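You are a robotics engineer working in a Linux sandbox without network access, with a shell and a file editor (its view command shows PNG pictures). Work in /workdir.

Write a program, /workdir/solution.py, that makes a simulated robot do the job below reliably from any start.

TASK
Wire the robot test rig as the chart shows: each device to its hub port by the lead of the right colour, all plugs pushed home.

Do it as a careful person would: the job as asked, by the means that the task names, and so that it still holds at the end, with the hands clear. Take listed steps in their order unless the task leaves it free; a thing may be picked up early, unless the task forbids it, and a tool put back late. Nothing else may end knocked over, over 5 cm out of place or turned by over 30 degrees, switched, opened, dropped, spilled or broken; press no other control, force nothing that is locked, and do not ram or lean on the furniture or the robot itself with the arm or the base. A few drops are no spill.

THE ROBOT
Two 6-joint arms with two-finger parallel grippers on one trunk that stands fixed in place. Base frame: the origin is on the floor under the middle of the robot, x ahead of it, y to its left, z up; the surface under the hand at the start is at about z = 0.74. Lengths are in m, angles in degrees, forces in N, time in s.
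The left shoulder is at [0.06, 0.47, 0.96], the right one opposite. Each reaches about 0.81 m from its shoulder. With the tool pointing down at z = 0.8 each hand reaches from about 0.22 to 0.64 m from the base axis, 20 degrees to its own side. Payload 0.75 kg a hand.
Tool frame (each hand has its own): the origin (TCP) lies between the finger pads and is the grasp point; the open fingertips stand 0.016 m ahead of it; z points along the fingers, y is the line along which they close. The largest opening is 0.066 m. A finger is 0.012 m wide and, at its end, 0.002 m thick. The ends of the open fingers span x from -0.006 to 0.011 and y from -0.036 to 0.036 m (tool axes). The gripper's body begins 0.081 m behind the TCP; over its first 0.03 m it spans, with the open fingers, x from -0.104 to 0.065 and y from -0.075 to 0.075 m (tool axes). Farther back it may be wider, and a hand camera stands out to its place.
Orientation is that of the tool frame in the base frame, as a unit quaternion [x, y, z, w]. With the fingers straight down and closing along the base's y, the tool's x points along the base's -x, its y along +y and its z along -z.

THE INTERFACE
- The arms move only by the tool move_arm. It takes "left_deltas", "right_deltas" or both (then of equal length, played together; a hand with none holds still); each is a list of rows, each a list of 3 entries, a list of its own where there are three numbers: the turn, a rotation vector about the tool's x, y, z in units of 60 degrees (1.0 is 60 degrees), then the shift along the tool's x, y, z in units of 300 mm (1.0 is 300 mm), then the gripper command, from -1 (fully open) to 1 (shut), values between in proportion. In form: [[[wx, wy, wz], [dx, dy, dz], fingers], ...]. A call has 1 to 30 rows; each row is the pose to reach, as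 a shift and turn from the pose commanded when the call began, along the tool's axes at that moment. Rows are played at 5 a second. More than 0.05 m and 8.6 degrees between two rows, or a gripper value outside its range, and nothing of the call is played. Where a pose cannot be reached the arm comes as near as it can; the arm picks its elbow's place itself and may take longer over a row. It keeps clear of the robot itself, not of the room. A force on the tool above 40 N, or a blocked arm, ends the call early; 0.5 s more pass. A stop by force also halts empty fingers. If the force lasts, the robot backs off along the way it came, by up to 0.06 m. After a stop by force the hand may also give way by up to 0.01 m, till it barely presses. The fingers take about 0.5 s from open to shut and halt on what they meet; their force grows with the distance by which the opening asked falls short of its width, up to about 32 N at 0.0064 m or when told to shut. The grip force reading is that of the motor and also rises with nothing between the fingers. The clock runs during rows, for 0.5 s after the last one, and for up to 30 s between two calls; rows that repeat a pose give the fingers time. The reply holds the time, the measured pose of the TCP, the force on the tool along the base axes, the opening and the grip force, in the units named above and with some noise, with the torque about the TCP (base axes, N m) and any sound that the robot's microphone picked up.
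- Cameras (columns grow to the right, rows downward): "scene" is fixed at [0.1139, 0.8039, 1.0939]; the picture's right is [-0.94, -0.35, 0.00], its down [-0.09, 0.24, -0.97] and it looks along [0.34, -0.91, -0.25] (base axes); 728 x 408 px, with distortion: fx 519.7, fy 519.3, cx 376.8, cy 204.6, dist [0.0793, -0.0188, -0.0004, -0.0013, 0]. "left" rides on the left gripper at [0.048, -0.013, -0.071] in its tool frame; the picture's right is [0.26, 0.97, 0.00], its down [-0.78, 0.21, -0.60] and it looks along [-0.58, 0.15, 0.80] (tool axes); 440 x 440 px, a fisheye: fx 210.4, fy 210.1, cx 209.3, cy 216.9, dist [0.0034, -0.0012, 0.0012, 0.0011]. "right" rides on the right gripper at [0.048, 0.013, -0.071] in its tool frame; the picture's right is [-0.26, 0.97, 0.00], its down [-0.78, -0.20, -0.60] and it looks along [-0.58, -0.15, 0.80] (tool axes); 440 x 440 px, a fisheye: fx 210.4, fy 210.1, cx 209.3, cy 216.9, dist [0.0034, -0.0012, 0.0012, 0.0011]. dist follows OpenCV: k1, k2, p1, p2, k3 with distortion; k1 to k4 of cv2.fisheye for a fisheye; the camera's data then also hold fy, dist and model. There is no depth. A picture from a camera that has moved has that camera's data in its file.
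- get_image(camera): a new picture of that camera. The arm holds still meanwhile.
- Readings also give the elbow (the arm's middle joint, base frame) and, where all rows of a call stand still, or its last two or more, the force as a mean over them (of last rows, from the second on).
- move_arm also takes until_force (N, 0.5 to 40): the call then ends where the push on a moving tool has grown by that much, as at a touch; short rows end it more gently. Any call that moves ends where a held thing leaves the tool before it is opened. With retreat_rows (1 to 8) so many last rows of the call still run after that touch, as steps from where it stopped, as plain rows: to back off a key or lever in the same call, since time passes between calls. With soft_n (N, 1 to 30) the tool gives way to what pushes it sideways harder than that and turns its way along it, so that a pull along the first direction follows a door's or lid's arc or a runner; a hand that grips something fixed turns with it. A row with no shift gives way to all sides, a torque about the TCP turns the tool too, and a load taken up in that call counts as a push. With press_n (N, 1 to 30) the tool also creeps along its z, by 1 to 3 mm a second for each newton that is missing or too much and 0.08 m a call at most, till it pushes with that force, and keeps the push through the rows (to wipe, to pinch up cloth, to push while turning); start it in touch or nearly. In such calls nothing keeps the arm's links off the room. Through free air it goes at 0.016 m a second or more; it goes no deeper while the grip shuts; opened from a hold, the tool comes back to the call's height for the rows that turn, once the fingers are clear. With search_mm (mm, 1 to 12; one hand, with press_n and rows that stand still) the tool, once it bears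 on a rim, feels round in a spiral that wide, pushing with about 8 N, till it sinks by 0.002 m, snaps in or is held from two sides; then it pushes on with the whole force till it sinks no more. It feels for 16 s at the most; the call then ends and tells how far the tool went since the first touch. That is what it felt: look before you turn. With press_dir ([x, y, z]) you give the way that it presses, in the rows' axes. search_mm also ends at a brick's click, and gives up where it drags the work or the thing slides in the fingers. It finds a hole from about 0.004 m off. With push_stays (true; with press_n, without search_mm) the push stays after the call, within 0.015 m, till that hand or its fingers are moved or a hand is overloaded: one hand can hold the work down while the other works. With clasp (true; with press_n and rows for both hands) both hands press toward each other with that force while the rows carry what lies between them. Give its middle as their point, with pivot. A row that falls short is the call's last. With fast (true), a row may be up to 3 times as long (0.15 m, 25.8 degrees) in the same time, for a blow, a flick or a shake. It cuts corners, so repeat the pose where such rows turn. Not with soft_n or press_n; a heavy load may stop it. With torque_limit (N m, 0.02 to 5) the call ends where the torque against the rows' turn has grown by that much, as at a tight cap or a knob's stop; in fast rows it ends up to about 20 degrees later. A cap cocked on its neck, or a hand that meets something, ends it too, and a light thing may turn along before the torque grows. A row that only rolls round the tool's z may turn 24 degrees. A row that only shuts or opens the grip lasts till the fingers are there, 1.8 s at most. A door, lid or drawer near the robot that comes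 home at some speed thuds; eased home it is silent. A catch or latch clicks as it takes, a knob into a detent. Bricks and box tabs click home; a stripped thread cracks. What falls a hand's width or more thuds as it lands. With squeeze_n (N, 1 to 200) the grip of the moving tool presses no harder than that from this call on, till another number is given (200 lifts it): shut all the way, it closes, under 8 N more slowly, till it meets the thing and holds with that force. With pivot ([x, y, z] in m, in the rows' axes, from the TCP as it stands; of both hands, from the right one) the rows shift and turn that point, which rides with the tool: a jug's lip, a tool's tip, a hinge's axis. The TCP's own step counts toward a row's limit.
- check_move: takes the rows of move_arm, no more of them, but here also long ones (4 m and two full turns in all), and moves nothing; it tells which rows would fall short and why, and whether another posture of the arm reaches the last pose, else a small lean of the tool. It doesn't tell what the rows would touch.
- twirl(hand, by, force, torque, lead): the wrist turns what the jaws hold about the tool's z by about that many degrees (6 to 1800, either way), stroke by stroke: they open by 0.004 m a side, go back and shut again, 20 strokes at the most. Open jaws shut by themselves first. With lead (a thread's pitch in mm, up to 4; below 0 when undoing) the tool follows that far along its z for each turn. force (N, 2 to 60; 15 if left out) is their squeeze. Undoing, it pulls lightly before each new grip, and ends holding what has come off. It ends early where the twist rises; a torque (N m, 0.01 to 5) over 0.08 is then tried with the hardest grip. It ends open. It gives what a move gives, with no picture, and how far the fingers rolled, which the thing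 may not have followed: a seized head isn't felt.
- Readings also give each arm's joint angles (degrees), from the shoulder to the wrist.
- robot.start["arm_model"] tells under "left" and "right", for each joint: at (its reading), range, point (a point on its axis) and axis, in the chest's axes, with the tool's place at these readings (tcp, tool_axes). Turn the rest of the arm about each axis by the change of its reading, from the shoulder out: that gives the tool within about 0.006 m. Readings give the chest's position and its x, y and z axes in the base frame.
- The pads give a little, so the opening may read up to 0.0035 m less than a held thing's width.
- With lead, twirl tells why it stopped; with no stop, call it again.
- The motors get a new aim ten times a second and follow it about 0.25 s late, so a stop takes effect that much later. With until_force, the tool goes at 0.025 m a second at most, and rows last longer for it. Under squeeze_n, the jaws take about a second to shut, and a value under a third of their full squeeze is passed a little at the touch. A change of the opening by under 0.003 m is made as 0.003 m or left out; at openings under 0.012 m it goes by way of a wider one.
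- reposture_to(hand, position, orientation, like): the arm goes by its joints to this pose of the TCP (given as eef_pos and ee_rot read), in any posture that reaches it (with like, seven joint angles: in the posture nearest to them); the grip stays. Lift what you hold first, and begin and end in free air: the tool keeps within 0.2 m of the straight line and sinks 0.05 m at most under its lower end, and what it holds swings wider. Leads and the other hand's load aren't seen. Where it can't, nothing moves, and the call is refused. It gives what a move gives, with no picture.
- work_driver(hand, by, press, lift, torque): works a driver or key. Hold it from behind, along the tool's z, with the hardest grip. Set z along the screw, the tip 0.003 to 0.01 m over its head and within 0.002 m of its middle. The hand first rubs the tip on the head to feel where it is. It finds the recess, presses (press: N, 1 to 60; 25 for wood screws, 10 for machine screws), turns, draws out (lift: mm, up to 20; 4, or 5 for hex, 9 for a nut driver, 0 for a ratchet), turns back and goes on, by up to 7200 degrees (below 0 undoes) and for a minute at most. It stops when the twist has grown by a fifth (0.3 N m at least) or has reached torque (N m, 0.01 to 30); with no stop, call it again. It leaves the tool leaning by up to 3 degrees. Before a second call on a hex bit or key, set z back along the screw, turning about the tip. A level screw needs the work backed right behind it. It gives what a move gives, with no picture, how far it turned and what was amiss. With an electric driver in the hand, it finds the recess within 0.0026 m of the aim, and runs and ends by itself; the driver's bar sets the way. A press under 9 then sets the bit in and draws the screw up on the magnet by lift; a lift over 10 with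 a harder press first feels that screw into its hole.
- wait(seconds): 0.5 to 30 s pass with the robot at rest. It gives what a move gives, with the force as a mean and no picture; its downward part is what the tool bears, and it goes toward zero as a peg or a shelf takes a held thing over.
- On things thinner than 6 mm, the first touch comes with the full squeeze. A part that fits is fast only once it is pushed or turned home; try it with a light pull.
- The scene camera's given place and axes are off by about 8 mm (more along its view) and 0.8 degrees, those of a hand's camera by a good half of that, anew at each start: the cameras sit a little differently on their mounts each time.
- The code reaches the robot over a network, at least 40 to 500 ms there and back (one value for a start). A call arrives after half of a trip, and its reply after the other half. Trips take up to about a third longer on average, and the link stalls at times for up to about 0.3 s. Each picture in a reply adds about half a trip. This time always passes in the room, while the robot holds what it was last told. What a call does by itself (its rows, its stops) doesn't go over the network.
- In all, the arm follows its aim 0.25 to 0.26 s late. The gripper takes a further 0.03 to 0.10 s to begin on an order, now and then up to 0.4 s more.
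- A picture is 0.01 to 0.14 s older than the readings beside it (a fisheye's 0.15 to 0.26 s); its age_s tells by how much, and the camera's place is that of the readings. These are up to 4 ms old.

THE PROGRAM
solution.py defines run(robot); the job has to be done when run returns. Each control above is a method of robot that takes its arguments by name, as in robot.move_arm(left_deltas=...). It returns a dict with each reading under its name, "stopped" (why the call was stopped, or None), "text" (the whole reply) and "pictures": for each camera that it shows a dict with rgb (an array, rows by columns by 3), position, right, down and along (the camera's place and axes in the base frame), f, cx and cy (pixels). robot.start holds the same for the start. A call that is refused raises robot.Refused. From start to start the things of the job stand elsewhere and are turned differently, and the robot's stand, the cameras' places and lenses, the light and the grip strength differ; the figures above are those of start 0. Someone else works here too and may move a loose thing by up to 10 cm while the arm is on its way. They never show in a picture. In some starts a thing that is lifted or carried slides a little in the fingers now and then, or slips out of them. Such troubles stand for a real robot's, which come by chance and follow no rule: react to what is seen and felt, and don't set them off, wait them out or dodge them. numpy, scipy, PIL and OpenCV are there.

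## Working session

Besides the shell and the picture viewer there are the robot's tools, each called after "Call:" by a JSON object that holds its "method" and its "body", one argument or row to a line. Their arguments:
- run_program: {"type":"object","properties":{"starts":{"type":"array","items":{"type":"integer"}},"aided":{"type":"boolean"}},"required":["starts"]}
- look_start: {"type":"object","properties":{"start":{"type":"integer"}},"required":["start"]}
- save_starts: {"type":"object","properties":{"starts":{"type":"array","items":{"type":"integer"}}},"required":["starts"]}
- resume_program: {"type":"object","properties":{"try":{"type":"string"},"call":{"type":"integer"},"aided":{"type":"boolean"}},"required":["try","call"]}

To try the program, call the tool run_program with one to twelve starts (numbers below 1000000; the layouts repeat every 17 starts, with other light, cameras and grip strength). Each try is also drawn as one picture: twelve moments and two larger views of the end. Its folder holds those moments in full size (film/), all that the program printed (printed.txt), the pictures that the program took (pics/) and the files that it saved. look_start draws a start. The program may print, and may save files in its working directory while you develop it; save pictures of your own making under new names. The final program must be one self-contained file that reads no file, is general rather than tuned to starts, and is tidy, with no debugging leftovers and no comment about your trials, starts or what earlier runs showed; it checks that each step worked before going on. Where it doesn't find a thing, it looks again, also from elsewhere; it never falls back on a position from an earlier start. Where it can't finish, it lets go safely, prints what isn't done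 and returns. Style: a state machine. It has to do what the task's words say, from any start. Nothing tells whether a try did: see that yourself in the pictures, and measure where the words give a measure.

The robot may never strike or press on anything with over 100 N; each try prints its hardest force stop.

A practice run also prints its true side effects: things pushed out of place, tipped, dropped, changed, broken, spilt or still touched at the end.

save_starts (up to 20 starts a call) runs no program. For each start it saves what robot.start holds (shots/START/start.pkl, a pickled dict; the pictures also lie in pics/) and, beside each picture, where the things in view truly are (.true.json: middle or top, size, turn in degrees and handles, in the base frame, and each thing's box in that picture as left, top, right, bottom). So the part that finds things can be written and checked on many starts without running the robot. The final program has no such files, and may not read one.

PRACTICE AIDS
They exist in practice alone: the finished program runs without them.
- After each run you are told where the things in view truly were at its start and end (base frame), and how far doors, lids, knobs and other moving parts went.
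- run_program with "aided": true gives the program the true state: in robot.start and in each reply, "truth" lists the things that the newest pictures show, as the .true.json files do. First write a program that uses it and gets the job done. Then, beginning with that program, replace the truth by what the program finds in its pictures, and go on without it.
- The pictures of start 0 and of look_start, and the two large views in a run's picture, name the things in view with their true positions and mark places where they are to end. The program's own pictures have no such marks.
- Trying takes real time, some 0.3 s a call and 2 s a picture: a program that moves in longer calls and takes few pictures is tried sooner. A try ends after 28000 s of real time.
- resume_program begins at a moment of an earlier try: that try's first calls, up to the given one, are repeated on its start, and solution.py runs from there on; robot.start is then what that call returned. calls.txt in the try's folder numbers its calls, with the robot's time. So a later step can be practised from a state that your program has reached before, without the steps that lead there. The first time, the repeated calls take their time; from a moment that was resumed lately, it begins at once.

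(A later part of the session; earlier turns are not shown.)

```bash
cd /workdir/dev; sed -n 235,295p parts/d_job.py; cat t_phantom.py; cat devjob.py
```

```text
        arm = self.arm
        height = max(self.TRAVEL_Z, min(arm.pose[2, 3], target[2, 3]))
        way = [raised(end, max(0, height - end[2, 3])) for end in (arm.pose, target)] + [target]
        if arm.reach(way, arm.angles)[1] < 0:
            way[1:1] = [hand_pose((way[0][:3, 3] + way[1][:3, 3]) / 2)]
        arm.move(*way, hold=2)
        if distance(arm.pose, target) > 10 * MM:
            arm.resume()
            arm.move(target, hold=2)

    def overlook(self, x, y, height=0.13):
        """Takes the open hand of that side over this place, or as near to it as it reaches."""
        self.use(self.arms[int(y < 0)] if abs(y) > 0.05 else self.arm)
        self.arm.opening = FULL_OPENING
        self.travel(self.arm.within_reach(hand_pose((max(x, 0.3), y, TABLE_Z + height), 0, 8 * DEG)))

    def lower_onto(self, hand):
        """Lowers the open fingers step by step. Returns whether nothing was in their way."""
        for height in np.array([20, 9, 3, 0]) * MM:
            stopped = self.arm.move(raised(hand, height), step=10 * MM)
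            if stopped or height < 10 * MM and distance(self.arm.pose, raised(hand, height)) > 5 * MM + height / 3:
                return False
        return True

    def holding(self):
        return 11.5 * MM < self.arm.width < 14.5 * MM

    def check_hold(self, picture):
        """Measures how the plug sits in the fingers. Returns whether it is still fit to be plugged in."""
        plug = PlugModel(self.plug.colour, shaded=True)
        fit = plug.fit(picture, self.arm.hand @ self.taken, plug.HELD, (8, 5, 3, 2)) if self.holding() else None
        if fit:
            self.held = inv(self.arm.hand) @ fit.frame
        last_resort = self.visits[plug.colour] > 0.7 * self.MOST_VISITS and self.holding()
        return last_resort or fit is not None and not plug.covered(picture, fit.frame)

    def aim(self, depth, aside=0.0, rise=0.0):
        """The hand's pose that puts the plug's tip so deep into the socket, and so far off its middle."""
        return self.seat(self.socket, self.plan.roll) @ pose((depth - self.plug.length, aside, rise)) @ inv(self.held)

    def tip(self):
        """Where the plug's tip is, from the socket's mouth."""
        plug = inv(self.seat(self.socket, self.plan.roll)) @ self.arm.pose @ self.held
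        return apply(plug, self.plug.tip) - [PlugModel.HALF[0], 0, 0]

    def press(self, place, force):
        """Sends the plug's tip to that place, pressing along the socket. Returns whether it snapped home."""
        self.arm.move(self.aim(*place), step=2 * MM, hold=2, force=force * self.rig[:3, 0], point=apply(self.held, self.plug.tip))
        return self.arm.heard("snap")

    # ------------------------------------------------------------------------------ the states

    def survey(self):
        """Each hand finds its own fingers, then views the rig and the leads from several poses."""
        for arm in self.arms:
            self.use(arm)
            self.travel(hand_pose((0.32, arm.sign * 0.3, 0.86)))
            views = []
            for opening in (20 * MM, FULL_OPENING):
                arm.grip(opening, 3)
                views.append((arm.look(), arm.width))
from replay import *
import glob,os,re,sys
np.set_printoptions(precision=0,suppress=True,linewidth=200)
ims=[];lab=[];N=0;V=[]
for d in sorted(glob.glob('/workdir/runs/0[2-9][0-9]_start*')):
    n,st=os.path.basename(d).split('_start'); n=int(n)
    if n<int(sys.argv[1]) or not os.path.exists(d+'/log.pkl'): continue
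    L=load('%d.%s'%(n,st)); txt=open(d+'/states.txt').read()
    V.append((max(collections.Counter(re.findall(r'choose .*\] (\w+) ->',txt)).values()),'%d.%s'%(n,st)))
    for i,l in enumerate(L['log']):
        for c,fs in (l.get('found') or {}).items():
            for T in fs:
                N+=1; loc=apply(inv(l['rig']),T[:3,3])
                tr=[np.linalg.norm(np.array(t['centre'][:2])-T[:2,3]) for t in l['truth'] or [] if t['name']==c+' plug']
                if min(tr+[1])>.03 and (c!='black' or loc[0]>-.003) or loc[0]>-.003 and abs(loc[1])<.39:
                    print(n,st,i,l['tag'],c,loc*1000,np.array(tr)*1000)
                    p=logged(l); ims.append(crop(p,PlugModel(c),inv(p.pose)@T,None,45,2)); lab.append('%d.%s %d %s'%(n,st,i,c))
print(N,sorted(V)[::-1][:12]); grid(ims[:32],'a.png',cols=8,labels=lab[:32])
"""debug wrapper: logs states, moves and pictures to states.txt / log.pkl"""
import sol, time, pickle, traceback
from sol import *
from devlog import *
np.set_printoptions(precision=1,suppress=True,linewidth=200)
MOVES=[]; LINES=[]; JOB=[]; VERBOSE=[]
def say(*a): LINES.append(' '.join(str(x) for x in a))
_play=Arm.play
def play(s,commands,hold=0,**o):
    q0=s.angles; c0=s.command; r=_play(s,commands,hold,**o); J=JOB[0] if JOB else None
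    MOVES.append(dict(side=s.side,state=J and J.state,q0=q0,q=s.angles,c0=c0,cmd=commands[-1],read=s.read,pose=s.pose,n=len(commands),hold=hold,force=s.force,torque=np.array(s.reply[s.side+'_torque']),way=s.way.copy(),lag=s.lag,width=s.width,call=J and J.robot.n,t=s.reply['t']))
    if r or s.reply.get('heard'): say('    !',J.robot.n,r and r[:70],s.reply.get('heard'),s.force)
    if J and J.state in VERBOSE: say('      z',round((s.pose[2,3]-(J.flat(J.target)@J.plan.grip)[2,3])*1000,1),s.force,round(s.width*1000,1),s.reply[s.side+'_gripper_force'])
    if J and J.held is not None and J.state in('push','retake'): say('      tip',J.tip()*1000,s.force,round(s.width*1000,1))
    return r
Arm.play=play
_move=Arm.move
def move(s,*T,**o):
    r=_move(s,*T,**o); MOVES[-1]['target']=T[-1]; e=(s.pose[:3,3]-T[-1][:3,3])*1000
    if np.linalg.norm(e)>10: say('      off',e,np.degrees(s.angles).round())
    return r
Arm.move=move
_room=PlugModel.room
def room(s,*a):
    r=_room(s,*a)
    if JOB and JOB[0].state=='grasp': say('      room',r*1000,'covered',s.covered(a[0],a[1]))
    return r
PlugModel.room=room
def where(T): return '%s %.0f'%(T[:2,3]*1000,np.degrees(heading(T)))
class Dev(Job):
    state=''
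    def step(s,state):
        JOB[:]=[s]; s.state=state.__name__; n=s.robot.n; p=len(s.robot.pics); s.counts[s.state]+=1
        nxt=super().step(state); x=''
        if s.state=='choose' and nxt==s.approach: x='%s -> %s lane %.0f at %s'%(s.plug.colour,s.socket,s.lane*1000,where(s.target))
        if s.state=='approach' and s.plan: x='%s pitch %.0f roll %.0f cost %.0f at %s sock %s'%(s.plan.arm.side,np.degrees(np.arcsin(s.plan.grip[0,2])),np.degrees(s.plan.roll),np.degrees(s.plan.cost),where(s.target),s.socket)
        if s.state=='enter': x=str(s.tip()*1000)
        if s.state in('grasp','tug'): x='width %.1f'%(s.arm.width*1000)
        if s.state=='set_down': x='at '+where(s.arm.pose@s.held)
        if s.state=='search': x=s.plug.colour
        if s.state=='inspect': x='%s doubted %s'%(sorted(s.filled),s.doubted)
        if s.state=='survey': x=str(s.rig[:3,3]*1000)+str({c:[where(f.pose) for f in v] for c,v in s.loose.items()})
        say('%s [c%d-%d p%d-%d] %s'%(s.state,n,s.robot.n,p,len(s.robot.pics)-1,x))
        return nxt
    def look(s,*a,**k):
        p=super().look(*a,**k); s.robot.note(pose=p.pose,hand=s.arm.hand,tag=s.state,rig=s.rig,width=s.arm.width,filled=set(s.filled),colour=s.plug and s.plug.colour,target=s.target,socket=s.socket,held=s.held,rigfit=p.rig and int(p.rig.agreeing.sum()),found=getattr(p,'found',None))
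        if not p.rig and s.state in('carry','enter','survey','inspect'): say('    no rig fit',len(s.robot.pics)-1)
        return p
    def check_hold(s,p,*a,**k):
        h=s.held; r=super().check_hold(p,*a,**k); s.robot.note(plug=s.arm.hand@s.held)
        say('    hold',r,f6(to_six(s.plan.grip@h)),'->',f6(to_six(s.plan.grip@s.held)),round(s.arm.width*1000,1),[(t['tilt'],) for t in s.robot.pics[-1]['truth'] or [] if t['name']==s.plug.colour+' plug' and np.linalg.norm(t['centre']-(s.arm.pose@s.held)[:3,3])<.02]); return r
def run(robot,cls=Dev):
    robot=Rec(robot); t=time.time(); j=cls(robot); j.counts=collections.Counter()
    try: j.run()
    except Exception: say(traceback.format_exc()); print(traceback.format_exc()[-600:])
    finally:
        print('filled',len(j.filled),'real %.0f s'%(time.time()-t),'t',robot.last['t'],{k:v for k,v in j.counts.items() if k in('grasp','tug','set_down','search','inspect','retake','enter','push','straighten')},'pops',sum('pop' in l for l in LINES))
        open('states.txt','w').write('\n'.join(LINES)+'\n'); robot.save(moves=MOVES)
```

```bash
cd /workdir/dev; cat parts/a_geometry.py parts/b_rig.py
```

```text
"""Wire the test rig as its chart shows, with the hand cameras guiding both arms.

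Poses are 4x4 matrices, lengths metres. The rig frame has its origin on the table under the middle
of the hub's front face, x into the rig, y to the left and z up. A plug's frame has its origin in
the middle of the plug's body and x towards its tip.
"""
import collections
import itertools
from dataclasses import dataclass

import cv2
import numpy as np
from scipy.spatial.transform import Rotation

MM = 1e-3
DEG = np.pi / 180
TABLE_Z = 0.74
SIDES = {"left": 1, "right": -1}


# ---------------------------------------------------------------------------------- geometry

def pose(position=(0, 0, 0), turn=(0, 0, 0)):
    """The pose with that position and rotation vector."""
    out = np.eye(4)
    out[:3, :3] = cv2.Rodrigues(np.asarray(turn, float))[0]
    out[:3, 3] = position
    return out


def from_six(six):
    return pose(six[:3], six[3:])


def to_six(frame):
    return np.r_[frame[:3, 3], Rotation.from_matrix(frame[:3, :3]).as_rotvec()]


def inv(frame):
    out = np.eye(4)
    out[:3, :3] = frame[:3, :3].T
    out[:3, 3] = -out[:3, :3] @ frame[:3, 3]
    return out


def apply(frame, points):
    return np.asarray(points, float) @ frame[:3, :3].T + frame[:3, 3]


def turn_about(point, turn):
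    out = pose(turn=turn)
    out[:3, 3] = point - out[:3, :3] @ point
    return out


def shifted(frame, shift):
    return pose(shift) @ frame


def distance(first, second):
    return np.linalg.norm(first[:3, 3] - second[:3, 3])


def heading(frame):
    return np.arctan2(frame[1, 0], frame[0, 0])


def wrap(angle):
    return (angle + np.pi) % (2 * np.pi) - np.pi


def unit(vectors):
    return vectors / (np.linalg.norm(vectors, axis=-1, keepdims=True) + 1e-12)


def ramp(value, zero, one):
    return np.clip((value - zero) / (one - zero), 0, 1)


def spread(shift, turn):
    """The covariance of a pose with these standard deviations."""
    return np.diag(np.r_[np.broadcast_to(shift, 3), np.broadcast_to(turn, 3)] ** 2)


def first_hit(boxes, origin, rays):
    """For each ray: the distance to the nearest box (low and high corner), its index and the face's axis."""
    with np.errstate(divide="ignore", invalid="ignore"):
        low, high = (boxes[:, None, :3] - origin) / rays, (boxes[:, None, 3:] - origin) / rays
    enter = np.minimum(low, high)
    near, far = enter.max(-1), np.maximum(low, high).min(-1)
    near = np.where((near < far) & (near > 0), near, np.inf)
    box, ray = near.argmin(0), np.arange(len(rays))
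    return near[box, ray], box, enter[box, ray].argmax(-1)


# ---------------------------------------------------------------------------------- pictures

TABLE_RGB = np.array([150.0, 178.0, 148.0])


def tint(rgb):
    """Colours in a space where hue counts fully and brightness less."""
    log = np.log(np.asarray(rgb, np.float32) + 12)
    return log - 0.6 * log.mean(-1, keepdims=True)


def sample(image, pixels, mode=cv2.INTER_LINEAR):
    """The image's values at an array of (column, row) places."""
    shape = pixels.shape[:-1] + image.shape[2:]
    if pixels.size == 0:
        return np.zeros(shape, image.dtype)
    flat = pixels.reshape(-1, 2).astype(np.float32)
    grid = np.pad(flat, ((0, -len(flat) % 512), (0, 0))).reshape(-1, 512, 2)
    return cv2.remap(image, grid, None, mode).reshape(grid.size // 2, -1)[:len(flat)].reshape(shape)


class Picture:
    """A colour-balanced picture with its lens and the camera pose that the robot read."""

    def __init__(self, data):
        self.focal = np.array([data["f"], data.get("fy", data["f"])])
        self.centre = np.array([data["cx"], data["cy"]])
        self.dist = np.r_[data.get("dist", []), np.zeros(5)]
        self.fisheye = data.get("model") == "fisheye"
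        axes = np.array([data["right"], data["down"], data["along"]]).T
        self.read = pose(data["position"], Rotation.from_matrix(axes).as_rotvec())
        self.pose = self.read
        self.rgb = self.balanced(np.asarray(data["rgb"], np.float32))
        self.smooth = cv2.blur(self.rgb, (3, 3))
        self.clear = np.full(self.rgb.shape[:2], 2, np.uint8)

    @staticmethod
    def balanced(rgb):
        """Scales the channels so that the table, the commonest pale green, gets its usual colour, in its glare too."""
        colours = cv2.blur(rgb, (3, 3))[::3, ::3].reshape(-1, 3)
        colours = colours[(colours[:, 1] > 70) & (colours[:, 1] < 250)]
        hue = np.log((colours[:, [0, 2]] + 1) / (colours[:, 1:2] + 1))
        likely = (hue.mean(1) < -0.09) & (hue.min(1) > -0.5) & (hue[:, 0] < -0.03)
        if likely.sum() < 100:
            return rgb
        table = colours[likely & (np.linalg.norm(hue - np.median(hue[likely], axis=0), axis=1) < 0.08)]
        if len(table) < 50:
            return rgb
        table = table[table[:, 1] >= np.percentile(table[:, 1], 40)]
        relative = rgb / np.median(table, axis=0)
        even = np.abs(rgb - cv2.medianBlur(rgb.astype(np.uint8), 41)).max(-1) < 20
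        glare = even & (rgb[..., 1] > 245) & (rgb[..., 2] > 160)
        relative[glare] = relative[glare].max(-1, keepdims=True)
        return (relative * TABLE_RGB).astype(np.float32)

    def pixels(self, points):
        """Where points in the camera's frame show."""
        k = self.dist
        if self.fisheye:
            radius = np.hypot(points[..., 0], points[..., 1]) + 1e-12
            angle = np.arctan2(radius, points[..., 2])
            flat = points[..., :2] * (angle * np.polyval([k[3], k[2], k[1], k[0], 1], angle ** 2) / radius)[..., None]
        else:
            flat = np.clip(points[..., :2] / np.maximum(points[..., 2:], 1e-3), -1.2, 1.2)
            flat = flat * np.polyval([k[4], k[1], k[0], 1], (flat ** 2).sum(-1, keepdims=True))
        return flat * self.focal + self.centre

    def rays(self, pixels):
        """The fisheye's lines of sight through these pixels, in its frame."""
        flat, k = (pixels - self.centre) / self.focal, self.dist
        angle = bent = np.linalg.norm(flat, axis=-1, keepdims=True) + 1e-12
        for _ in range(3):
            angle = bent / np.polyval([k[3], k[2], k[1], k[0], 1], angle ** 2)
        return np.concatenate([flat * np.sin(angle) / bent, np.cos(angle)], axis=-1)

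    def project(self, points, frame):
        """Where points show whose frame stands at `frame` as seen from the camera."""
        return self.pixels(apply(frame, points))

    def shows(self, pixels, margin=True):
        """Whether pixels are in view: well clear of the hand, or without margin just clear of it."""
        return sample(self.clear, pixels, cv2.INTER_NEAREST) > int(margin)

    def overlooks(self, places):
        """Whether the camera looks down on places on the table steeply enough to judge them."""
        offsets = self.pose[:3, 3] - places
        return np.linalg.norm(offsets, axis=-1) < 1.6 * offsets[..., 2] + 0.04

    def normals(self, points, along, frame):
        """The pixels of points on edges, and the edges' normals in the picture."""
        pixels = self.project(points, frame)
        return pixels, unit(self.project(points + 1e-4 * along, frame) - pixels)[:, ::-1] * [1, -1]

    def find_edges(self, pixels, normals, reach, rate):
        """Seeks a step along each normal. `rate` tells how well the colours before and after it fit.

        Returns the places found and whether there was one.
        """
        offsets = np.arange(-reach - 2.5, reach + 2.51, 0.5)
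        lines = pixels[:, None] + offsets[:, None] * normals[:, None]
        aside = normals[:, None, ::-1] * [1, -1]
        profile = sum(sample(self.rgb, lines + step * aside) for step in (-1, 0, 1)) / 3
        slope = np.linalg.norm(profile[:, 7:-3] - profile[:, 3:-7], axis=-1)
        peak = np.zeros(slope.shape, bool)
        peak[:, 1:-1] = (slope[:, 1:-1] >= slope[:, :-2]) & (slope[:, 1:-1] > slope[:, 2:]) & (slope[:, 1:-1] > 7)
        offsets = offsets[5:-5]
        score = peak * rate(profile[:, :-10], profile[:, 10:]) * np.minimum(slope / 30, 1)
        score = score * np.exp(-0.5 * (offsets / reach) ** 2)
        row, best = np.arange(len(pixels)), np.clip(score.argmax(1), 1, len(offsets) - 2)
        before, top, after = (slope[row, best + step] for step in (-1, 0, 1))
        offset = offsets[best] + 0.25 * (before - after) / np.minimum(before - 2 * top + after, -1e-6)
        return pixels + offset[:, None] * normals, score[row, best] > 0.025


class Fit:
    """The pose of a model as seen from a camera, fitted to the picture from a guess of known covariance.

    `measure(frame, reach)` gives model points, the pixels and normals found for them, and a group
    number for each: the points of one group share a bias, so together they count little more than one.
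    """

    def __init__(self, picture, guess, covariance, measure, reaches):
        prior, self.frame = np.linalg.inv(covariance), guess
        for reach in reaches:
            self.points, self.pixels, normals, self.groups = measure(self.frame, reach)
            _, group, size = np.unique(self.groups, return_inverse=True, return_counts=True)
            trust = 1 / (0.3 ** 2 + 0.15 ** 2 * size[group])

            def misses(frame):
                return ((picture.project(self.points, frame) - self.pixels) * normals).sum(1)

            for scale in (reach / 2, reach / 3, reach / 4, reach / 4):
                miss = misses(self.frame)
                slopes = np.stack([(misses(self.frame @ from_six(step)) - miss) / 1e-6
                                   for step in 1e-6 * np.eye(6)], axis=1)
                weighed = slopes.T * trust / (1 + (miss / scale) ** 2) ** 2
                self.information = weighed @ slopes
                pull = weighed @ miss + prior @ to_six(inv(guess) @ self.frame)
                self.frame = self.frame @ from_six(-np.linalg.solve(self.information + prior, pull))
            self.misses = misses(self.frame)
        self.pull = weighed @ self.misses
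        self.agreeing = np.abs(self.misses) < 0.8
        self.covariance = np.linalg.inv(self.information + prior)


# ---------------------------------------------------------------------------------- the rig

SOCKET_Z = 38 * MM
DEVICE_Y = np.array([335, 255, 175, -175, -255, -335]) * MM
PORT_Y = np.array([100, 60, 20, -20, -60, -100]) * MM
SOCKET_Y = np.r_[DEVICE_Y, PORT_Y]
SOCKET_RADIUS = np.array([3, 3, 2, 2, 3, 3] * 2) * MM


class RigModel:
    """The board, the hub and the six devices as coloured boxes, with what stands on top of them."""

    BOXES = np.array([[0, -385 * MM, 0.3 * MM, 81 * MM, 385 * MM, 12.2 * MM],
                      [0, -124 * MM, 12.2 * MM, 62 * MM, 124 * MM, 70 * MM]]
                     + [[0, y - 31 * MM, 12.2 * MM, 62 * MM, y + 31 * MM, 64 * MM] for y in DEVICE_Y])
    COLOURS = np.array([(185, 135, 90), (105, 103, 112), (70, 170, 90), (150, 147, 160), (75, 130, 230),
                        (245, 215, 70), (150, 147, 160), (130, 80, 190)], float)
    SHADES = np.array([(0.45, 0.5, 0.4), (0.42, 0.42, 0.4), (1, 1, 1)])
    TOPPINGS = np.array([[dx * MM, y - dy * MM, 64 * MM, (62 - dx) * MM, y + dy * MM, (64 + height) * MM]
                         for y, (dx, dy, height) in zip(DEVICE_Y, [(3, 28, 18), (14, 17, 45), (12, 25, 26),
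                                                                   (14, 17, 25), (14, 17, 45), (16, 21, 28)])])
    TABLE, UNKNOWN = 3 * len(BOXES), -1

    def __init__(self):
        self.palette = tint(np.vstack([(self.COLOURS[:, None] * self.SHADES).reshape(-1, 3), TABLE_RGB, TABLE_RGB]))
        points, along, groups = [], [], []
        for group, (box, axis, corner) in enumerate(itertools.product(self.BOXES, range(3), range(4))):
            first, second = (axis + 1) % 3, (axis + 2) % 3
            for place in np.arange(box[axis] + 2.5 * MM, box[axis + 3] - 2 * MM, 3 * MM):
                point = np.zeros(3)
                point[[axis, first, second]] = place, box[first + 3 * (corner % 2)], box[second + 3 * (corner // 2)]
                points.append(point)
                along.append(np.eye(3)[axis])
                groups.append(group * 100 + int((place - box[axis]) / 0.07))
        self.points, self.along, self.groups = np.array(points), np.array(along), np.array(groups)

    def surfaces(self, picture, frame, pixels):
        """Which surface each pixel should show, and how far away a box is met."""
        camera = inv(frame)
        rays = picture.rays(pixels) @ camera[:3, :3].T
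        length, box, axis = first_hit(np.vstack([self.BOXES, self.TOPPINGS]), camera[:3, 3], rays)
        ground = camera[:3, 3] + rays * (camera[2, 3] / np.maximum(-rays[:, 2:], 1e-6))
        table = (ground[:, 0] < 0.09) | ((np.abs(ground[:, 1]) > 0.21) & (ground[:, 0] < 0.25))
        return np.where(np.isinf(length), np.where(table, self.TABLE, self.UNKNOWN),
                        np.where(box < len(self.BOXES), 3 * box + axis, self.UNKNOWN)), length

    def search(self, pictures):
        """The place on the table where the rig's colours best match the pictures."""
        points, colours = [], []
        for index, box in enumerate(self.BOXES[1:], 1):
            for y in np.arange(box[1] + 8 * MM, box[4], 15 * MM):
                points += [(0, y, 24 * MM), (0, y, 44 * MM), (8 * MM, y, box[5]), (-15 * MM, y, 0)]
                colours += [3 * index, 3 * index, 3 * index + 2, self.TABLE]
        points, colours = np.array(points), self.palette[colours]
        shifts = np.array(list(itertools.product(np.arange(0.38, 0.72, 0.008), np.arange(-0.24, 0.24, 0.008), [TABLE_Z])))
        tints = [tint(cv2.GaussianBlur(picture.rgb, (0, 0), 2)) for picture in pictures]
        best = (0, None)
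        for yaw in np.arange(-15, 16, 3) * DEG:
            world = apply(pose(turn=(0, 0, yaw)), points) + shifts[:, None]
            score = sum(np.exp(-((sample(image, picture.project(world, inv(picture.pose))) - colours) ** 2).sum(-1) / 0.1)
                        for picture, image in zip(pictures, tints)).mean(1)
            best = max(best, (score.max(), pose(shifts[score.argmax()], (0, 0, yaw))), key=lambda found: found[0])
        return best[1]

    def turn_onto(self, picture, frame):
        """Turns the camera till the rig's colours fall where the picture has them."""
        rows, columns = picture.clear.shape
        grid = np.stack(np.meshgrid(np.arange(0.0, columns, 5), np.arange(0.0, rows, 5)), axis=-1)
        surface = self.surfaces(picture, frame, grid.reshape(-1, 2))[0].reshape(grid.shape[:2])
        on_rig = (surface != self.UNKNOWN) & (surface != self.TABLE)
        used = (cv2.dilate(on_rig.astype(np.uint8), np.ones((7, 7))) > 0) & (surface != self.UNKNOWN)
        rays, colours = picture.rays(grid[used]), self.palette[surface[used]]
        image = tint(cv2.GaussianBlur(picture.rgb, (0, 0), 1.5))

        def match(turn):
            pixels = picture.project(rays, pose(turn=turn))
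            alike = np.exp(-((sample(image, pixels) - colours) ** 2).sum(-1) / 0.06)
            return np.where(picture.shows(pixels), alike, 0.3).sum()

        best = np.zeros(3)
        for step, count in ((2.4 * DEG, 5), (0.8 * DEG, 3)):
            turns = best + step * np.array(list(itertools.product(range(-count, count + 1), repeat=3)))
            best = max(turns, key=match)
        return pose(turn=best) @ frame

    def edges(self, picture, frame, reach):
        """The visible edges between surfaces of different colour, and where the picture has them."""
        used = np.flatnonzero(picture.shows(picture.project(self.points, frame)))
        pixels, normals = picture.normals(self.points[used], self.along[used], frame)
        (before, gap_before), (after, gap_after), (well_before, _), (well_after, _) = (
            self.surfaces(picture, frame, pixels + offset * normals) for offset in (-0.05, 0.05, -3.5, 3.5))
        length = np.linalg.norm(apply(frame, self.points[used]), axis=1)
        good = ((before == well_before) & (after == well_after) & (before != self.UNKNOWN) & (after != self.UNKNOWN)
                & (np.minimum(np.abs(gap_before - length), np.abs(gap_after - length)) < MM)
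                & (np.linalg.norm(self.palette[after] - self.palette[before], axis=1) > 0.15))
        used, pixels, normals = used[good], pixels[good], normals[good]
        expect_before, expect_after = self.palette[before[good], None], self.palette[after[good], None]

        def rate(rgb_before, rgb_after):
            seen_before, seen_after = tint(rgb_before), tint(rgb_after)
            step = seen_after - seen_before
            agree = (step * unit(expect_after - expect_before)).sum(-1) / (np.linalg.norm(step, axis=-1) + 0.03)
            off = np.linalg.norm(seen_before - expect_before, axis=-1) + np.linalg.norm(seen_after - expect_after, axis=-1)
            return (agree > 0.5) * agree * np.exp(-off / 0.6)

        found, seen = picture.find_edges(pixels, normals, reach, rate)
        return self.points[used][seen], found[seen], normals[seen], self.groups[used][seen]

    @staticmethod
    def hole(picture, frame, socket, reach):
        """The pixel of an empty socket's middle, or None where it doesn't show clearly."""
        middle, step = np.array([0, SOCKET_Y[socket], SOCKET_Z]), 0.2 * MM
        eye = inv(frame)[:3, 3] - middle
        grain = np.linalg.norm(eye) / picture.focal[0]
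        if grain > 0.9 * MM or -eye[0] < 0.3 * np.linalg.norm(eye):
            return None
        half, slack = int((SOCKET_RADIUS[socket] + 1.6 * MM) / step), int(reach * grain / step) + 2
        across = np.arange(-half - slack, half + slack + 1) * step
        pixels = picture.project(middle + np.stack(np.meshgrid([0], across, across, indexing="ij"), -1)[0], frame)
        if picture.shows(pixels[slack:-slack, slack:-slack]).mean() < 0.97:
            return None
        radius = np.hypot(*np.meshgrid(across[slack:-slack], across[slack:-slack])) - SOCKET_RADIUS[socket]
        template = np.select([radius < 0, radius < 0.9 * MM], [0.0, 1.0], 0.55 if socket >= len(DEVICE_Y) else 0.9)
        template = cv2.GaussianBlur(template.astype(np.float32), (0, 0), grain / step)
        grey = np.log(sample(picture.rgb, pixels, cv2.INTER_CUBIC).max(-1).clip(0) + 20)
        match = cv2.matchTemplate(grey, template, cv2.TM_CCOEFF_NORMED)
        row, column = np.unravel_index(match.argmax(), match.shape)
        if match.max() < 0.6 or min(row, column) == 0 or max(row, column) == 2 * slack:
            return None
        return pixels[row + half, column + half]

    def locate(self, picture, guess, covariance, empty):
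        """Fits the rig's pose, as seen from the camera, to its edges and to the `empty` sockets, or gives None."""
        def measure(frame, reach):
            found = [self.edges(picture, frame, reach)]
            for socket in empty if reach <= 3 else ():
                pixel = self.hole(picture, frame, socket, reach + 1)
                if pixel is not None:
                    found.append(([[0, SOCKET_Y[socket], SOCKET_Z]] * 16, [pixel] * 16, np.tile(np.eye(2), (8, 1)),
                                  -1 - 4 * socket - np.arange(16) % 4))
            return [np.concatenate(column) for column in zip(*found)]

        def agreeing(fit):
            return fit.agreeing.sum() * (fit.agreeing.sum() > max(30, 0.85 * len(fit.agreeing)))

        fits = [Fit(picture, guess, covariance, measure, (8, 5, 3, 2))]
        if np.trace(covariance[3:, 3:]) > (1.2 * DEG) ** 2 or not agreeing(fits[0]):
            fits.append(Fit(picture, self.turn_onto(picture, guess), covariance, measure, (12, 9, 7, 5, 3, 2)))
        best = max(fits, key=agreeing)
        return best if agreeing(best) else None
```

```bash
cd /workdir/dev; cat parts/c_arm.py; cat replay.py; cat st.sh
```

```text
# ---------------------------------------------------------------------------------- the arms

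JOINTS = [0, 1, 3, 4, 5, 6]
FULL_OPENING = 66 * MM


class Chain:
    """An arm's joints as the robot describes them."""

    def __init__(self, start, side):
        model, chest = start["arm_model"][side], np.array(start["chest position"])
        self.at = np.radians(model["at"])[JOINTS]
        self.range = np.radians(model["range"])[JOINTS]
        self.points = np.array(model["point"])[JOINTS] + chest
        self.axes = unit(np.array(model["axis"])[JOINTS])
        self.tool = pose(model["tcp"] + chest, Rotation.from_matrix(np.array(model["tool_axes"]).T).as_rotvec())

    def forward(self, angles):
        """The tool's pose, and a point on each joint's axis with its direction."""
        frame, points, axes = np.eye(4), [], []
        for point, axis, turn in zip(self.points, self.axes, angles - self.at):
            points.append(apply(frame, point))
            axes.append(frame[:3, :3] @ axis)
            frame = frame @ turn_about(point, axis * turn)
        return frame @ self.tool, np.array(points), np.array(axes)

    def solve(self, target, angles):
        """The angles next to those given that reach the target, and whether they do."""
        for _ in range(25):
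            tool, points, axes = self.forward(angles)
            miss = np.r_[target[:3, 3] - tool[:3, 3], cv2.Rodrigues(target[:3, :3] @ tool[:3, :3].T)[0].ravel()]
            if np.abs(miss).max() < 2e-5:
                return angles, True
            slopes = np.vstack([np.cross(axes, tool[:3, 3] - points).T, axes.T])
            step = np.linalg.solve(slopes.T @ slopes + 1e-5 * np.eye(6), slopes.T @ miss)
            angles = angles + step / max(1, np.abs(step).max() / 0.3)
        return angles, False

    def ease(self, angles):
        """How far the joints are from their limits, from a stretched elbow and from a straight wrist."""
        return min((angles - self.range[:, 0]).min(), (self.range[:, 1] - angles).min(), angles[2] - 25 * DEG, angles[4] - 4 * DEG)

    def nudge(self, angles, by):
        """How the tool moves, in the base frame, when the joints turn on by so much."""
        return self.forward(angles + by)[0] @ inv(self.forward(angles)[0])

    def levers(self, angles):
        """The lever of the hand's weight about each joint."""
        tool, points, axes = self.forward(angles)
        return (np.cross(apply(tool, [0, 0, -0.11]) - points, [0, 0, -1]) * axes).sum(1)


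class Fingers:
    """The fingers' shape in the hand's frame, y counted outward from the pad."""

    EDGES = np.array([[(6.3, 0.1, 16), (0, 0.1, 16)], [(-3.4, 0.5, 12), (-22.5, 5.8, -40)],
                      [(8.4, 3.4, 13), (15.9, 20.1, -25)]]) * MM
    COUNTS = (6, 24, 20)
    SOLIDS = [np.array(solid) * MM for solid in (
        [(7.8, 0, 16), (-2, 0, 16), (7.8, 2.2, 16), (-28, 7, -54), (18, 6, -38), (18, 27, -38), (18, 6, -60)],
        [(-28, 7, -54), (-22, 7, -74), (18, 6, -38), (18, 28, -38), (26, 7, -45), (26, 30, -45), (27, 7, -56),
         (27, 30, -56), (17, 7, -74), (17, 31, -74)])]
    FRONT = np.array([(-2, 2.2, 16), (-22, 27, -38), (-28, 30, -54), (-22, 31, -74)]) * MM
    BLOCKS = [((-104, 65), (-75, 75), (-81, -111)), ((30, 70), (-32, 32), (-62, -95))]

    @staticmethod
    def placed(points, opening, sign):
        return (points + [0, opening / 2, 0]) * [1, sign, 1]

    @classmethod
    def hull(cls, opening):
        """Points all over the fingers, the gripper's body and the camera."""
        solids = [cls.placed(solid, opening, sign) for solid in (*cls.SOLIDS, cls.FRONT) for sign in (1, -1)]
        solids += [np.array(list(itertools.product(*sides))) * MM for sides in cls.BLOCKS]
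        return np.vstack([np.linspace(*pair, 9) for solid in solids for pair in itertools.combinations(solid, 2)])

    @classmethod
    def outline(cls, opening):
        """Points on the fingers' outline, its direction, a point further inside for each, and their edge's number."""
        rows = []
        for sign, (edge, ((first, last), count)) in itertools.product((1, -1), enumerate(zip(cls.EDGES, cls.COUNTS))):
            for point in np.linspace(first, last, count):
                inner = np.array([2 * MM, 1.5 * MM + (16 * MM - point[2]) / 4, point[2] - MM])
                rows.append((cls.placed(point, opening, sign), unit(last - first) * [1, sign, 1],
                             cls.placed(inner, opening, sign), 2 * edge + (sign > 0)))
        return [np.array(column) for column in zip(*rows)]

    @classmethod
    def locate(cls, views, guess):
        """Fits the hand's pose as seen from its camera to pictures, each given with its opening."""
        outlines = [cls.outline(opening) for _, opening in views]

        def outward(picture, outline, frame):
            pixels, normals = picture.normals(outline[0], outline[1], frame)
            return pixels, normals * np.sign(((pixels - picture.project(outline[2], frame)) * normals).sum(1))[:, None]

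        def contrast(frame):
            total = 0
            for (picture, _), outline in zip(views, outlines):
                pixels, normals = outward(picture, outline, frame)
                inside, outside = (sample(picture.rgb, pixels + offset * normals)[:, 1] for offset in (-3.5, 3.5))
                total += (np.clip((outside - inside) / 50, 0, 1) * (inside < 80)).sum()
            return total

        def measure(frame, reach):
            found = []
            for number, ((picture, _), outline) in enumerate(zip(views, outlines)):
                pixels, normals = outward(picture, outline, frame)
                pixels, seen = picture.find_edges(pixels, normals, reach, lambda inside, outside: (
                    (inside.max(-1) < 85) * np.clip((outside[..., 1] - inside[..., 1] - 25) / 50, 0, 1)))
                found.append((outline[0][seen], pixels[seen], normals[seen], outline[3][seen] + 10 * number))
            return [np.concatenate(column) for column in zip(*found)]

        across = np.arange(-9, 10, 1.5) * MM
        guess = max((shifted(guess, shift) for shift in itertools.product(across, across, across[::2] * 1.5)), key=contrast)
        return Fit(views[0][0], guess, spread(5 * MM, 0.4 * DEG), measure, (6, 4, 3, 2))

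    @classmethod
    def mask(cls, picture, hand, opening):
        """Marks in the picture what the fingers, the gripper's body and the lens's rim hide."""
        rows, columns = picture.clear.shape
        grid = np.stack(np.meshgrid(np.arange(columns, dtype=float), np.arange(rows, dtype=float)), axis=-1)
        hidden = (np.linalg.norm(grid - picture.centre, axis=-1) > 1.08 * picture.focal[0]).astype(np.uint8)
        hidden[picture.rays(grid) @ hand[:3, 2] < 0.03] = 1
        for sign, solid in itertools.product((1, -1), cls.SOLIDS):
            corners = apply(hand, cls.placed(solid, opening, sign))
            flat = corners @ hand[:3, :3] @ np.array([[0.6, 0, -0.8], [0, 1, 0], [0.8, 0, 0.6]])
            ring = corners[cv2.convexHull((flat[:, :2] / np.abs(flat[:, 2:])).astype(np.float32), returnPoints=False).ravel()]
            border = np.linspace(ring, np.roll(ring, -1, axis=0), 6, axis=1).reshape(-1, 3)
            cv2.fillPoly(hidden, [picture.pixels(border).round().astype(np.int32)], 1)
        picture.clear = 2 - hidden - cv2.dilate(hidden, cv2.getStructuringElement(cv2.MORPH_ELLIPSE, (9, 9)))


class Calibration:
    """Where the rig stands and how the arms' readings err, estimated from the views of the rig.

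    The values are the rig's x, y, z and yaw, then for each arm its joints' offsets, their sag under
    the hand's weight, and the error of the camera's mount. Each view also has some play of its own.
    """

    ARM = np.r_[np.array([1.5, 2, 2, 3, 3, 3]) * DEG, np.array([0.01, 3, 3, 4, 3, 0.01]) * DEG,
                2.5 * MM, 2.5 * MM, 4.5 * MM, [0.4 * DEG] * 3]
    PRIOR = np.diag(np.r_[25 * MM, 25 * MM, 2 * MM, 4 * DEG, ARM, ARM] ** -2.0)
    PLAY = spread(1.0 * MM, 0.2 * DEG)

    def __init__(self, rig):
        self.guess = np.r_[rig[:3, 3], heading(rig), np.zeros(2 * len(self.ARM))]
        self.values, self.information, self.views = self.guess.copy(), self.PRIOR, []

    def rig(self, values=None):
        values = self.values if values is None else values
        return pose(values[:3], (0, 0, values[3]))

    def camera(self, arm, angles, read, values=None):
        """The true pose of an arm's camera that is read at `read`."""
        own = (self.values if values is None else values)[4:].reshape(2, -1)[int(arm.sign < 0)]
        return arm.chain.nudge(angles, own[:6] + own[6:12] * arm.chain.levers(angles)) @ read @ from_six(own[12:])

    def seen(self, arm, angles, read, values):
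        """The rig's pose as the camera should see it."""
        return inv(self.camera(arm, angles, read, values)) @ self.rig(values)

    def observe(self, arm, picture, model, empty, learn=True):
        """Finds the rig in a picture, sets the picture's pose by it and learns from it. Returns the fit or None."""
        view = arm, picture.angles, picture.read
        frame = self.seen(*view, self.values)
        slopes = np.stack([to_six(inv(frame) @ self.seen(*view, self.values + step)) / 1e-6
                           for step in 1e-6 * np.eye(len(self.values))], axis=1)
        hand = inv(frame) @ arm.hand
        play = np.stack([to_six(hand @ from_six(step) @ inv(hand)) / 1e-6 for step in 1e-6 * np.eye(6)], axis=1)
        play = play @ self.PLAY @ play.T
        covariance = slopes @ np.linalg.solve(self.information, slopes.T) + 4 * play
        fit = model.locate(picture, frame, covariance, empty)
        if fit and learn:
            self.views.append((view, fit.frame, fit.information, fit.pull, slopes, play))
            self.adjust()
        picture.pose = self.rig() @ inv(fit.frame if fit else frame)
        return fit

    def adjust(self):
        """Fits the values to all views, trusting those less that disagree with the rest."""
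        for first in (True, False, False):
            information, pull = self.PRIOR, self.PRIOR @ (self.values - self.guess)
            for view, frame, own_information, own_pull, slopes, play in self.views:
                miss = to_six(inv(frame) @ self.seen(*view, self.values))
                soften = np.linalg.inv(np.eye(6) + own_information @ play)
                trust = 1 if first else min(1, 15 / max(miss @ soften @ own_information @ miss, 1))
                information = information + trust * slopes.T @ soften @ own_information @ slopes
                pull = pull + trust * slopes.T @ soften @ (own_information @ miss + own_pull)
            self.values, self.information = self.values - np.linalg.solve(information, pull), information


class Arm:
    """One arm, moved in terms of where its fingers truly are, with its joints' friction allowed for."""

    SLACK = np.array([0.11, 0.0, 0.35, 0.08, 0.1, 0.08]) * DEG
    TURNING = np.array([0.04, 0.07, 0.15, 0.2, 0.2, 0.2]) * DEG
    MOST_LAG = np.r_[[10 * MM] * 3, [2 * DEG] * 3]
    COMPLIANCE = np.array([0.32, 0.16, 0.16, 0.65, 0.36, 3.0]) * DEG

    def __init__(self, robot, side, calibration):
        self.robot, self.side, self.sign, self.calibration = robot, side, SIDES[side], calibration
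        self.chain = Chain(robot.start, side)
        self.take(robot.start)
        self.command = self.read
        self.mount = inv(self.read) @ Picture(robot.start["pictures"][side]).read
        self.hand = inv(self.mount)
        self.opening = self.width
        self.way, self.lag = np.ones(6), np.eye(4)
        self.pops = 0
        self.anchor = np.eye(4)
        self.park = hand_pose((0.3, self.sign * 0.42, 0.96))
        self.rest = self.chain.solve(hand_pose((0.36, self.sign * 0.25, 0.86)), self.angles)[0]

    def take(self, reply):
        """Keeps a reply's readings."""
        self.reply = reply
        self.read = pose(reply[self.side + "_eef_pos"], Rotation.from_quat(reply[self.side + "_ee_rot"]).as_rotvec())
        self.angles = self.chain.solve(self.read, np.radians(reply[self.side + "_joint angles"])[JOINTS])[0]
        self.force = np.array(reply[self.side + "_contact_force"])
        self.width = reply[self.side + "_gripper_width"]

    def heard(self, sound):
        return sound in str(self.reply.get("heard"))

    def true_pose(self, angles, read):
        return self.anchor @ self.calibration.camera(self, angles, read @ self.mount) @ self.hand

    @property
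    def pose(self):
        return self.true_pose(self.angles, self.read)

    def reading_for(self, target, angles):
        """The reading and joint angles at which the hand is truly at the target, and whether it gets there."""
        read, reached = target, False
        for _ in range(3):
            read = target @ inv(self.true_pose(angles, read)) @ read
            angles, reached = self.chain.solve(read, angles)
        return read, angles, reached

    def play(self, commands, hold=0, **options):
        """Plays commanded poses as rows. Returns why the robot stopped early, or None."""
        commands = list(commands) + [commands[-1]] * hold
        grip = float(np.clip(1 - 2 * self.opening / FULL_OPENING, -1, 1))
        for first in range(0, len(commands), 30):
            rows = [to_six(inv(self.command) @ command) for command in commands[first:first + 30]]
            rows = [[(row[3:] / (60 * DEG)).tolist(), (row[:3] / 0.3).tolist(), grip] for row in rows]
            self.take(self.robot.move_arm(**{self.side + "_deltas": rows}, **options))
            self.command = commands[first + len(rows) - 1]
            self.pops += self.heard("pop")
            if self.reply["stopped"]:
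                self.command = self.read
                return self.reply["stopped"]
        return None

    @staticmethod
    def between(start, end, step, angle=7 * DEG):
        """Poses from after `start` to `end`, at most `step` and `angle` apart."""
        turn = to_six(end @ inv(start))[3:]
        count = int(max(1, np.ceil(np.linalg.norm(end[:3, 3] - start[:3, 3]) / step), np.ceil(np.linalg.norm(turn) / angle)))
        out = [pose(turn=turn * part) @ start for part in np.arange(1, count + 1) / count]
        for frame, position in zip(out, np.linspace(start[:3, 3], end[:3, 3], count + 1)[1:]):
            frame[:3, 3] = position
        return out

    def friction(self, angles, way):
        """By how much each joint's aim has to lead it for it to move that way."""
        shoulder = 0.8 if way[1] > 0 else 0.2 - 2.9 * abs(self.chain.levers(angles)[1])
        return way * self.SLACK + np.eye(6)[1] * shoulder * DEG

    def move(self, *targets, step=30 * MM, hold=1, force=None, point=(0, 0, 0)):
        """Moves the hand through the targets. Returns why the robot stopped early, or None.

        With `force`, the soft joints are wound up so that the hand presses with it at its `point`.
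        """
        commands, last, angles = [], self.pose, self.angles
        furthest = angles
        for target in targets:
            for frame in self.between(last, target, step):
                read, angles, _ = self.reading_for(frame, angles)
                if force is None:
                    self.way = np.where((furthest - angles) * self.way > self.TURNING, -self.way, self.way)
                    furthest = np.where((angles - furthest) * self.way > 0, angles, furthest)
                lead = self.friction(angles, self.way)
                if force is not None:
                    _, points, axes = self.chain.forward(angles)
                    lead = lead + self.COMPLIANCE * (np.cross(axes, apply(read, point) - points) @ force)
                commands.append(self.chain.nudge(angles, lead) @ read @ self.lag)
            last = target
        stopped = self.play(self.spaced(commands), hold)
        if force is None and not stopped:
            lag = to_six(inv(self.chain.nudge(self.angles, self.friction(self.angles, self.way)) @ self.read) @ self.command)
            self.lag = from_six(np.clip(lag, -self.MOST_LAG, self.MOST_LAG))
        return stopped

    def resume(self):
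        """Takes up the command anew from where the hand is, after a row that the arm couldn't follow."""
        self.lag = np.eye(4)
        self.command = self.chain.nudge(self.angles, self.friction(self.angles, self.way)) @ self.read

    def within_reach(self, target):
        """The target, or the nearest pose towards the shoulder that the arm reaches with ease."""
        inward = unit((self.chain.points[0] - target[:3, 3]) * [1, 1, 0])
        for pull in np.arange(0, 0.3, 0.015):
            nearer = shifted(target, pull * inward)
            eased = turn_about(nearer[:3, 3], np.cross([0, 0, 1], inward) * min(4 * pull, 15 * DEG)) @ nearer
            if self.reach([eased], self.rest)[1] > 8 * DEG:
                return eased
        return self.park

    def reach(self, targets, angles):
        """The joint angles after going through the targets from `angles`, and the least ease on the way."""
        last, least = self.chain.forward(angles)[0], np.inf
        for target in targets:
            read = target @ inv(self.true_pose(angles, last)) @ last
            for frame in self.between(last, read, 80 * MM, 25 * DEG):
                angles, reached = self.chain.solve(frame, angles)
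                least = min(least, self.chain.ease(angles) if reached else -np.inf)
                if least < 0:
                    return angles, least
            last = read
        return angles, least

    def spaced(self, commands):
        """The commands with rows put in where two lie too far apart."""
        out = [self.command]
        for command in commands:
            change = to_six(inv(out[-1]) @ command)
            close = np.linalg.norm(change[:3]) < 48 * MM and np.linalg.norm(change[3:]) < 8.3 * DEG
            out += [command] if close else self.between(out[-1], command, 45 * MM)
        return out[1:]

    def grip(self, opening, hold=2, squeeze=200):
        self.opening = opening
        return self.play([self.command], hold, squeeze_n=squeeze)

    def look(self):
        """A picture from this hand, with the fingers masked and the pose that the calibration gives."""
        reply = self.robot.get_image(camera=self.side)
        self.pops += "pop" in str(reply.get("heard"))
        picture = Picture(reply["pictures"][self.side])
        picture.angles = self.angles
        self.read = picture.read @ inv(self.mount)
        picture.pose = self.calibration.camera(self, picture.angles, picture.read)
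        Fingers.mask(picture, self.hand, self.width)
        return picture


def hand_pose(position, yaw=0.0, pitch=0.0):
    """The hand pointing down, then pitched so that its fingers point ahead, then turned by yaw."""
    return pose(position, (0, 0, yaw)) @ pose(turn=(0, np.pi - pitch, 0))
from sol import *
from lg import *
from devlog import f6
class Fake:
    def __init__(s,start): s.start=start
def setup(L):
    model=RigModel(); cal=Calibration(model.search([Picture(p) for p in L['start']['pictures'].values()]))
    arms={s:Arm(Fake(L['start']),s,cal) for s in SIDES}
    return model,cal,arms
def pic(l,A):
    r=dict(l['read']); A.take(r); p=Picture(l['pic']); p.angles=A.angles; A.read=p.read@inv(A.mount)
    if 'hand' in l: A.hand=l['hand']
    p.pose=A.calibration.camera(A,p.angles,p.read); Fingers.mask(p,A.hand,A.width); return p
COL=['red','yellow','white','orange','blue','black']
def truth_plugs(tr):
    out=[]
    for t in tr or []:
        if t['name'].endswith('plug') and 'yaw' in t:
            h=np.radians(t['yaw']+90); c=t['name'].split()[0]; d=np.array([np.cos(h),np.sin(h),0])
            out.append((c,np.array(t['centre'])+(-0.001 if c in('white','orange') else 0.001)*d,h))
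    return out
def crop(p,m,frame,fit=None,half=40,z=4):
    c=p.project(np.zeros(3),frame); M=np.array([[z,0,-(c[0]-half)*z],[0,z,-(c[1]-half)*z]])
    im=cv2.warpAffine(p.rgb.clip(0,255).astype(np.uint8),M,(2*half*z,2*half*z),flags=cv2.INTER_CUBIC)
    for q in p.project(m.outline(frame)[0],frame): cv2.circle(im,tuple(int(round(v)) for v in M@[*q,1]),1,(255,0,255),-1)
    if fit is not None:
        for q in fit.pixels: cv2.circle(im,tuple(int(round(v)) for v in M@[*q,1]),1,(0,255,255),-1)
    return im
def logged(l):
    p=Picture(l['pic']); p.pose=l['pose']; Fingers.mask(p,l['hand'],l['width']); return p
# brief state log: sh st.sh 018_start23
grep -v '^      tip' /workdir/runs/$1/states.txt | grep -v 'hold True\|room \[20. 20.\] covered False\|^withdraw\|^carry\|^release\|^grasp.*width 1[23]' | cut -c1-105
```

```bash
cd /workdir/dev; sed -n 286,325p parts/d_job.py; sh st.sh 037_start85 | tail -60
```

```text
    def survey(self):
        """Each hand finds its own fingers, then views the rig and the leads from several poses."""
        for arm in self.arms:
            self.use(arm)
            self.travel(hand_pose((0.32, arm.sign * 0.3, 0.86)))
            views = []
            for opening in (20 * MM, FULL_OPENING):
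                arm.grip(opening, 3)
                views.append((arm.look(), arm.width))
            arm.hand = Fingers.locate(views, arm.hand).frame
            pictures = []
            for back, aside, height, yaw, pitch in ((100, 270, 140, 0, 20), (100, 160, 140, -25, 25), (100, 70, 120, 20, 25),
                                                    (70, 130, 90, 0, 20), (70, 300, 90, 10, 15), (110, 370, 150, 0, 0),
                                                    (120, 220, 150, 0, 0), (130, 70, 150, 0, 5)):
                x, y = self.rig[:2, 3]
                place = (x - back * MM, y + arm.sign * aside * MM, TABLE_Z + height * MM)
                arm.move(arm.within_reach(hand_pose(place, arm.sign * yaw * DEG, pitch * DEG)), hold=3)
                pictures.append(self.look())
            for picture in pictures[:2] + pictures[-3:]:
                self.note(picture, WIRING)
        return self.choose

    def choose(self):
        """Picks what to do next: check the sockets, seek a plug, lay one out of the way or plug one in."""
        colours = [colour for colour in self.pending() if self.visits[colour] < self.MOST_VISITS]
        if self.doubted:
            return self.retake
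        if (self.pops() > self.known_pops or not colours and not self.inspected) and self.inspections < self.MOST_INSPECTIONS:
            return self.inspect
        most = 2 if any(self.loose[colour] for colour in colours) else self.MOST_SEARCHES
        for colour in colours:
            if len(self.loose[colour]) < len(self.open_sockets(colour)) and self.searches[colour] < most:
                self.plug = self.plugs[colour]
                return self.search
        self.order = self.order or self.working_order()
        colours = [colour for colour in self.order if colour in colours and self.loose[colour]]
        if not colours:
            return self.finish
        colours.sort(key=lambda colour: len(self.open_sockets(colour)))
approach [c407-409 p88-88] 
tug [c409-409 p89-88] width 66.1
choose [c409-409 p89-88] orange -> 9 lane -inf at [498.5 303.8] -171
approach [c409-411 p89-89] 
tug [c411-411 p90-89] width 66.1
choose [c411-411 p90-89] orange -> 9 lane -inf at [498.5 303.8] -171
approach [c411-413 p90-90] 
tug [c413-413 p91-90] width 66.1
choose [c413-413 p91-90] orange -> 9 lane -inf at [498.5 303.8] -171
approach [c413-415 p91-91] 
tug [c415-415 p92-91] width 66.1
choose [c415-415 p92-91] orange -> 9 lane -inf at [498.5 303.8] -171
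approach [c415-417 p92-92] 
tug [c417-417 p93-92] width 66.1
choose [c417-417 p93-92] orange -> 9 lane -inf at [498.5 303.8] -171
approach [c417-419 p93-93] 
tug [c419-419 p94-93] width 66.1
choose [c419-419 p94-93] orange -> 9 lane -inf at [498.5 303.8] -171
approach [c419-421 p94-94] 
tug [c421-421 p95-94] width 66.1
choose [c421-421 p95-94] orange -> 9 lane -inf at [498.5 303.8] -171
approach [c421-423 p95-95] 
tug [c423-423 p96-95] width 66.1
choose [c423-423 p96-95] orange -> 9 lane -inf at [498.5 303.8] -171
approach [c423-425 p96-96] 
tug [c425-425 p97-96] width 66.1
choose [c425-425 p97-96] orange -> 9 lane -inf at [498.5 303.8] -171
approach [c425-427 p97-97] 
tug [c427-427 p98-97] width 66.1
choose [c427-427 p98-97] black -> 11 lane -inf at [ 401.2 -229.3] -21
approach [c427-430 p98-98] right pitch 15 roll 0 cost 1 at [ 402.8 -230.1] -22 sock 11
enter [c441-445 p101-100] [ 2.3  0.4 -0.9]
    ! 447 None snap [-13.7  -0.5  -2.7]
push [c445-448 p101-100] 
choose [c453-453 p102-101] black -> 5 lane -inf at [ 387.4 -285. ] -57
approach [c453-455 p102-102] right pitch 15 roll 0 cost 1 at [ 388.9 -285.9] -57 sock 5
enter [c466-470 p105-104] [ 3.2  0.3 -0.6]
    ! 472 None snap [-17.5  -2.1  -0.8]
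push [c470-473 p105-104] 
choose [c478-478 p106-105] blue -> 10 lane -inf at [ 377.6 -391.6] -12
approach [c478-480 p106-106] right pitch 15 roll 0 cost 5 at [ 378.6 -391.4] -13 sock 10
enter [c491-496 p109-108] [ 3.6  1.1 -0.8]
    ! 499 None snap [-23.4  -6.9  -0.4]
push [c496-500 p109-108] 
choose [c505-505 p110-109] blue -> 4 lane -inf at [ 353.1 -239.2] -60
approach [c505-507 p110-110] right pitch 15 roll 0 cost 1 at [ 354.6 -239.8] -62 sock 4
      room [10. 20.] covered False
grasp [c507-507 p111-110] width 36.0
tug [c507-515 p111-110] width 5.2
set_down [c515-517 p111-110] at [ 303.  -230.7] -35
choose [c521-521 p112-111] blue -> 4 lane -inf at [ 290.2 -234.2] -90
approach [c521-523 p112-112] right pitch 15 roll 0 cost 1 at [ 290. -237.] -89 sock 4
enter [c534-538 p115-114] [ 2.5  0.6 -0.7]
    ! 540 None snap [-17.3  -1.1  -1.8]
push [c538-541 p115-114] 
choose [c546-546 p116-115] 
inspect [c546-561 p116-122] [0, 1, 2, 4, 5, 6, 7, 8, 10, 11] doubted []
choose [c561-561 p123-122] 
finish [c561-562 p123-122] 
report [c562-562 p123-122] 
```

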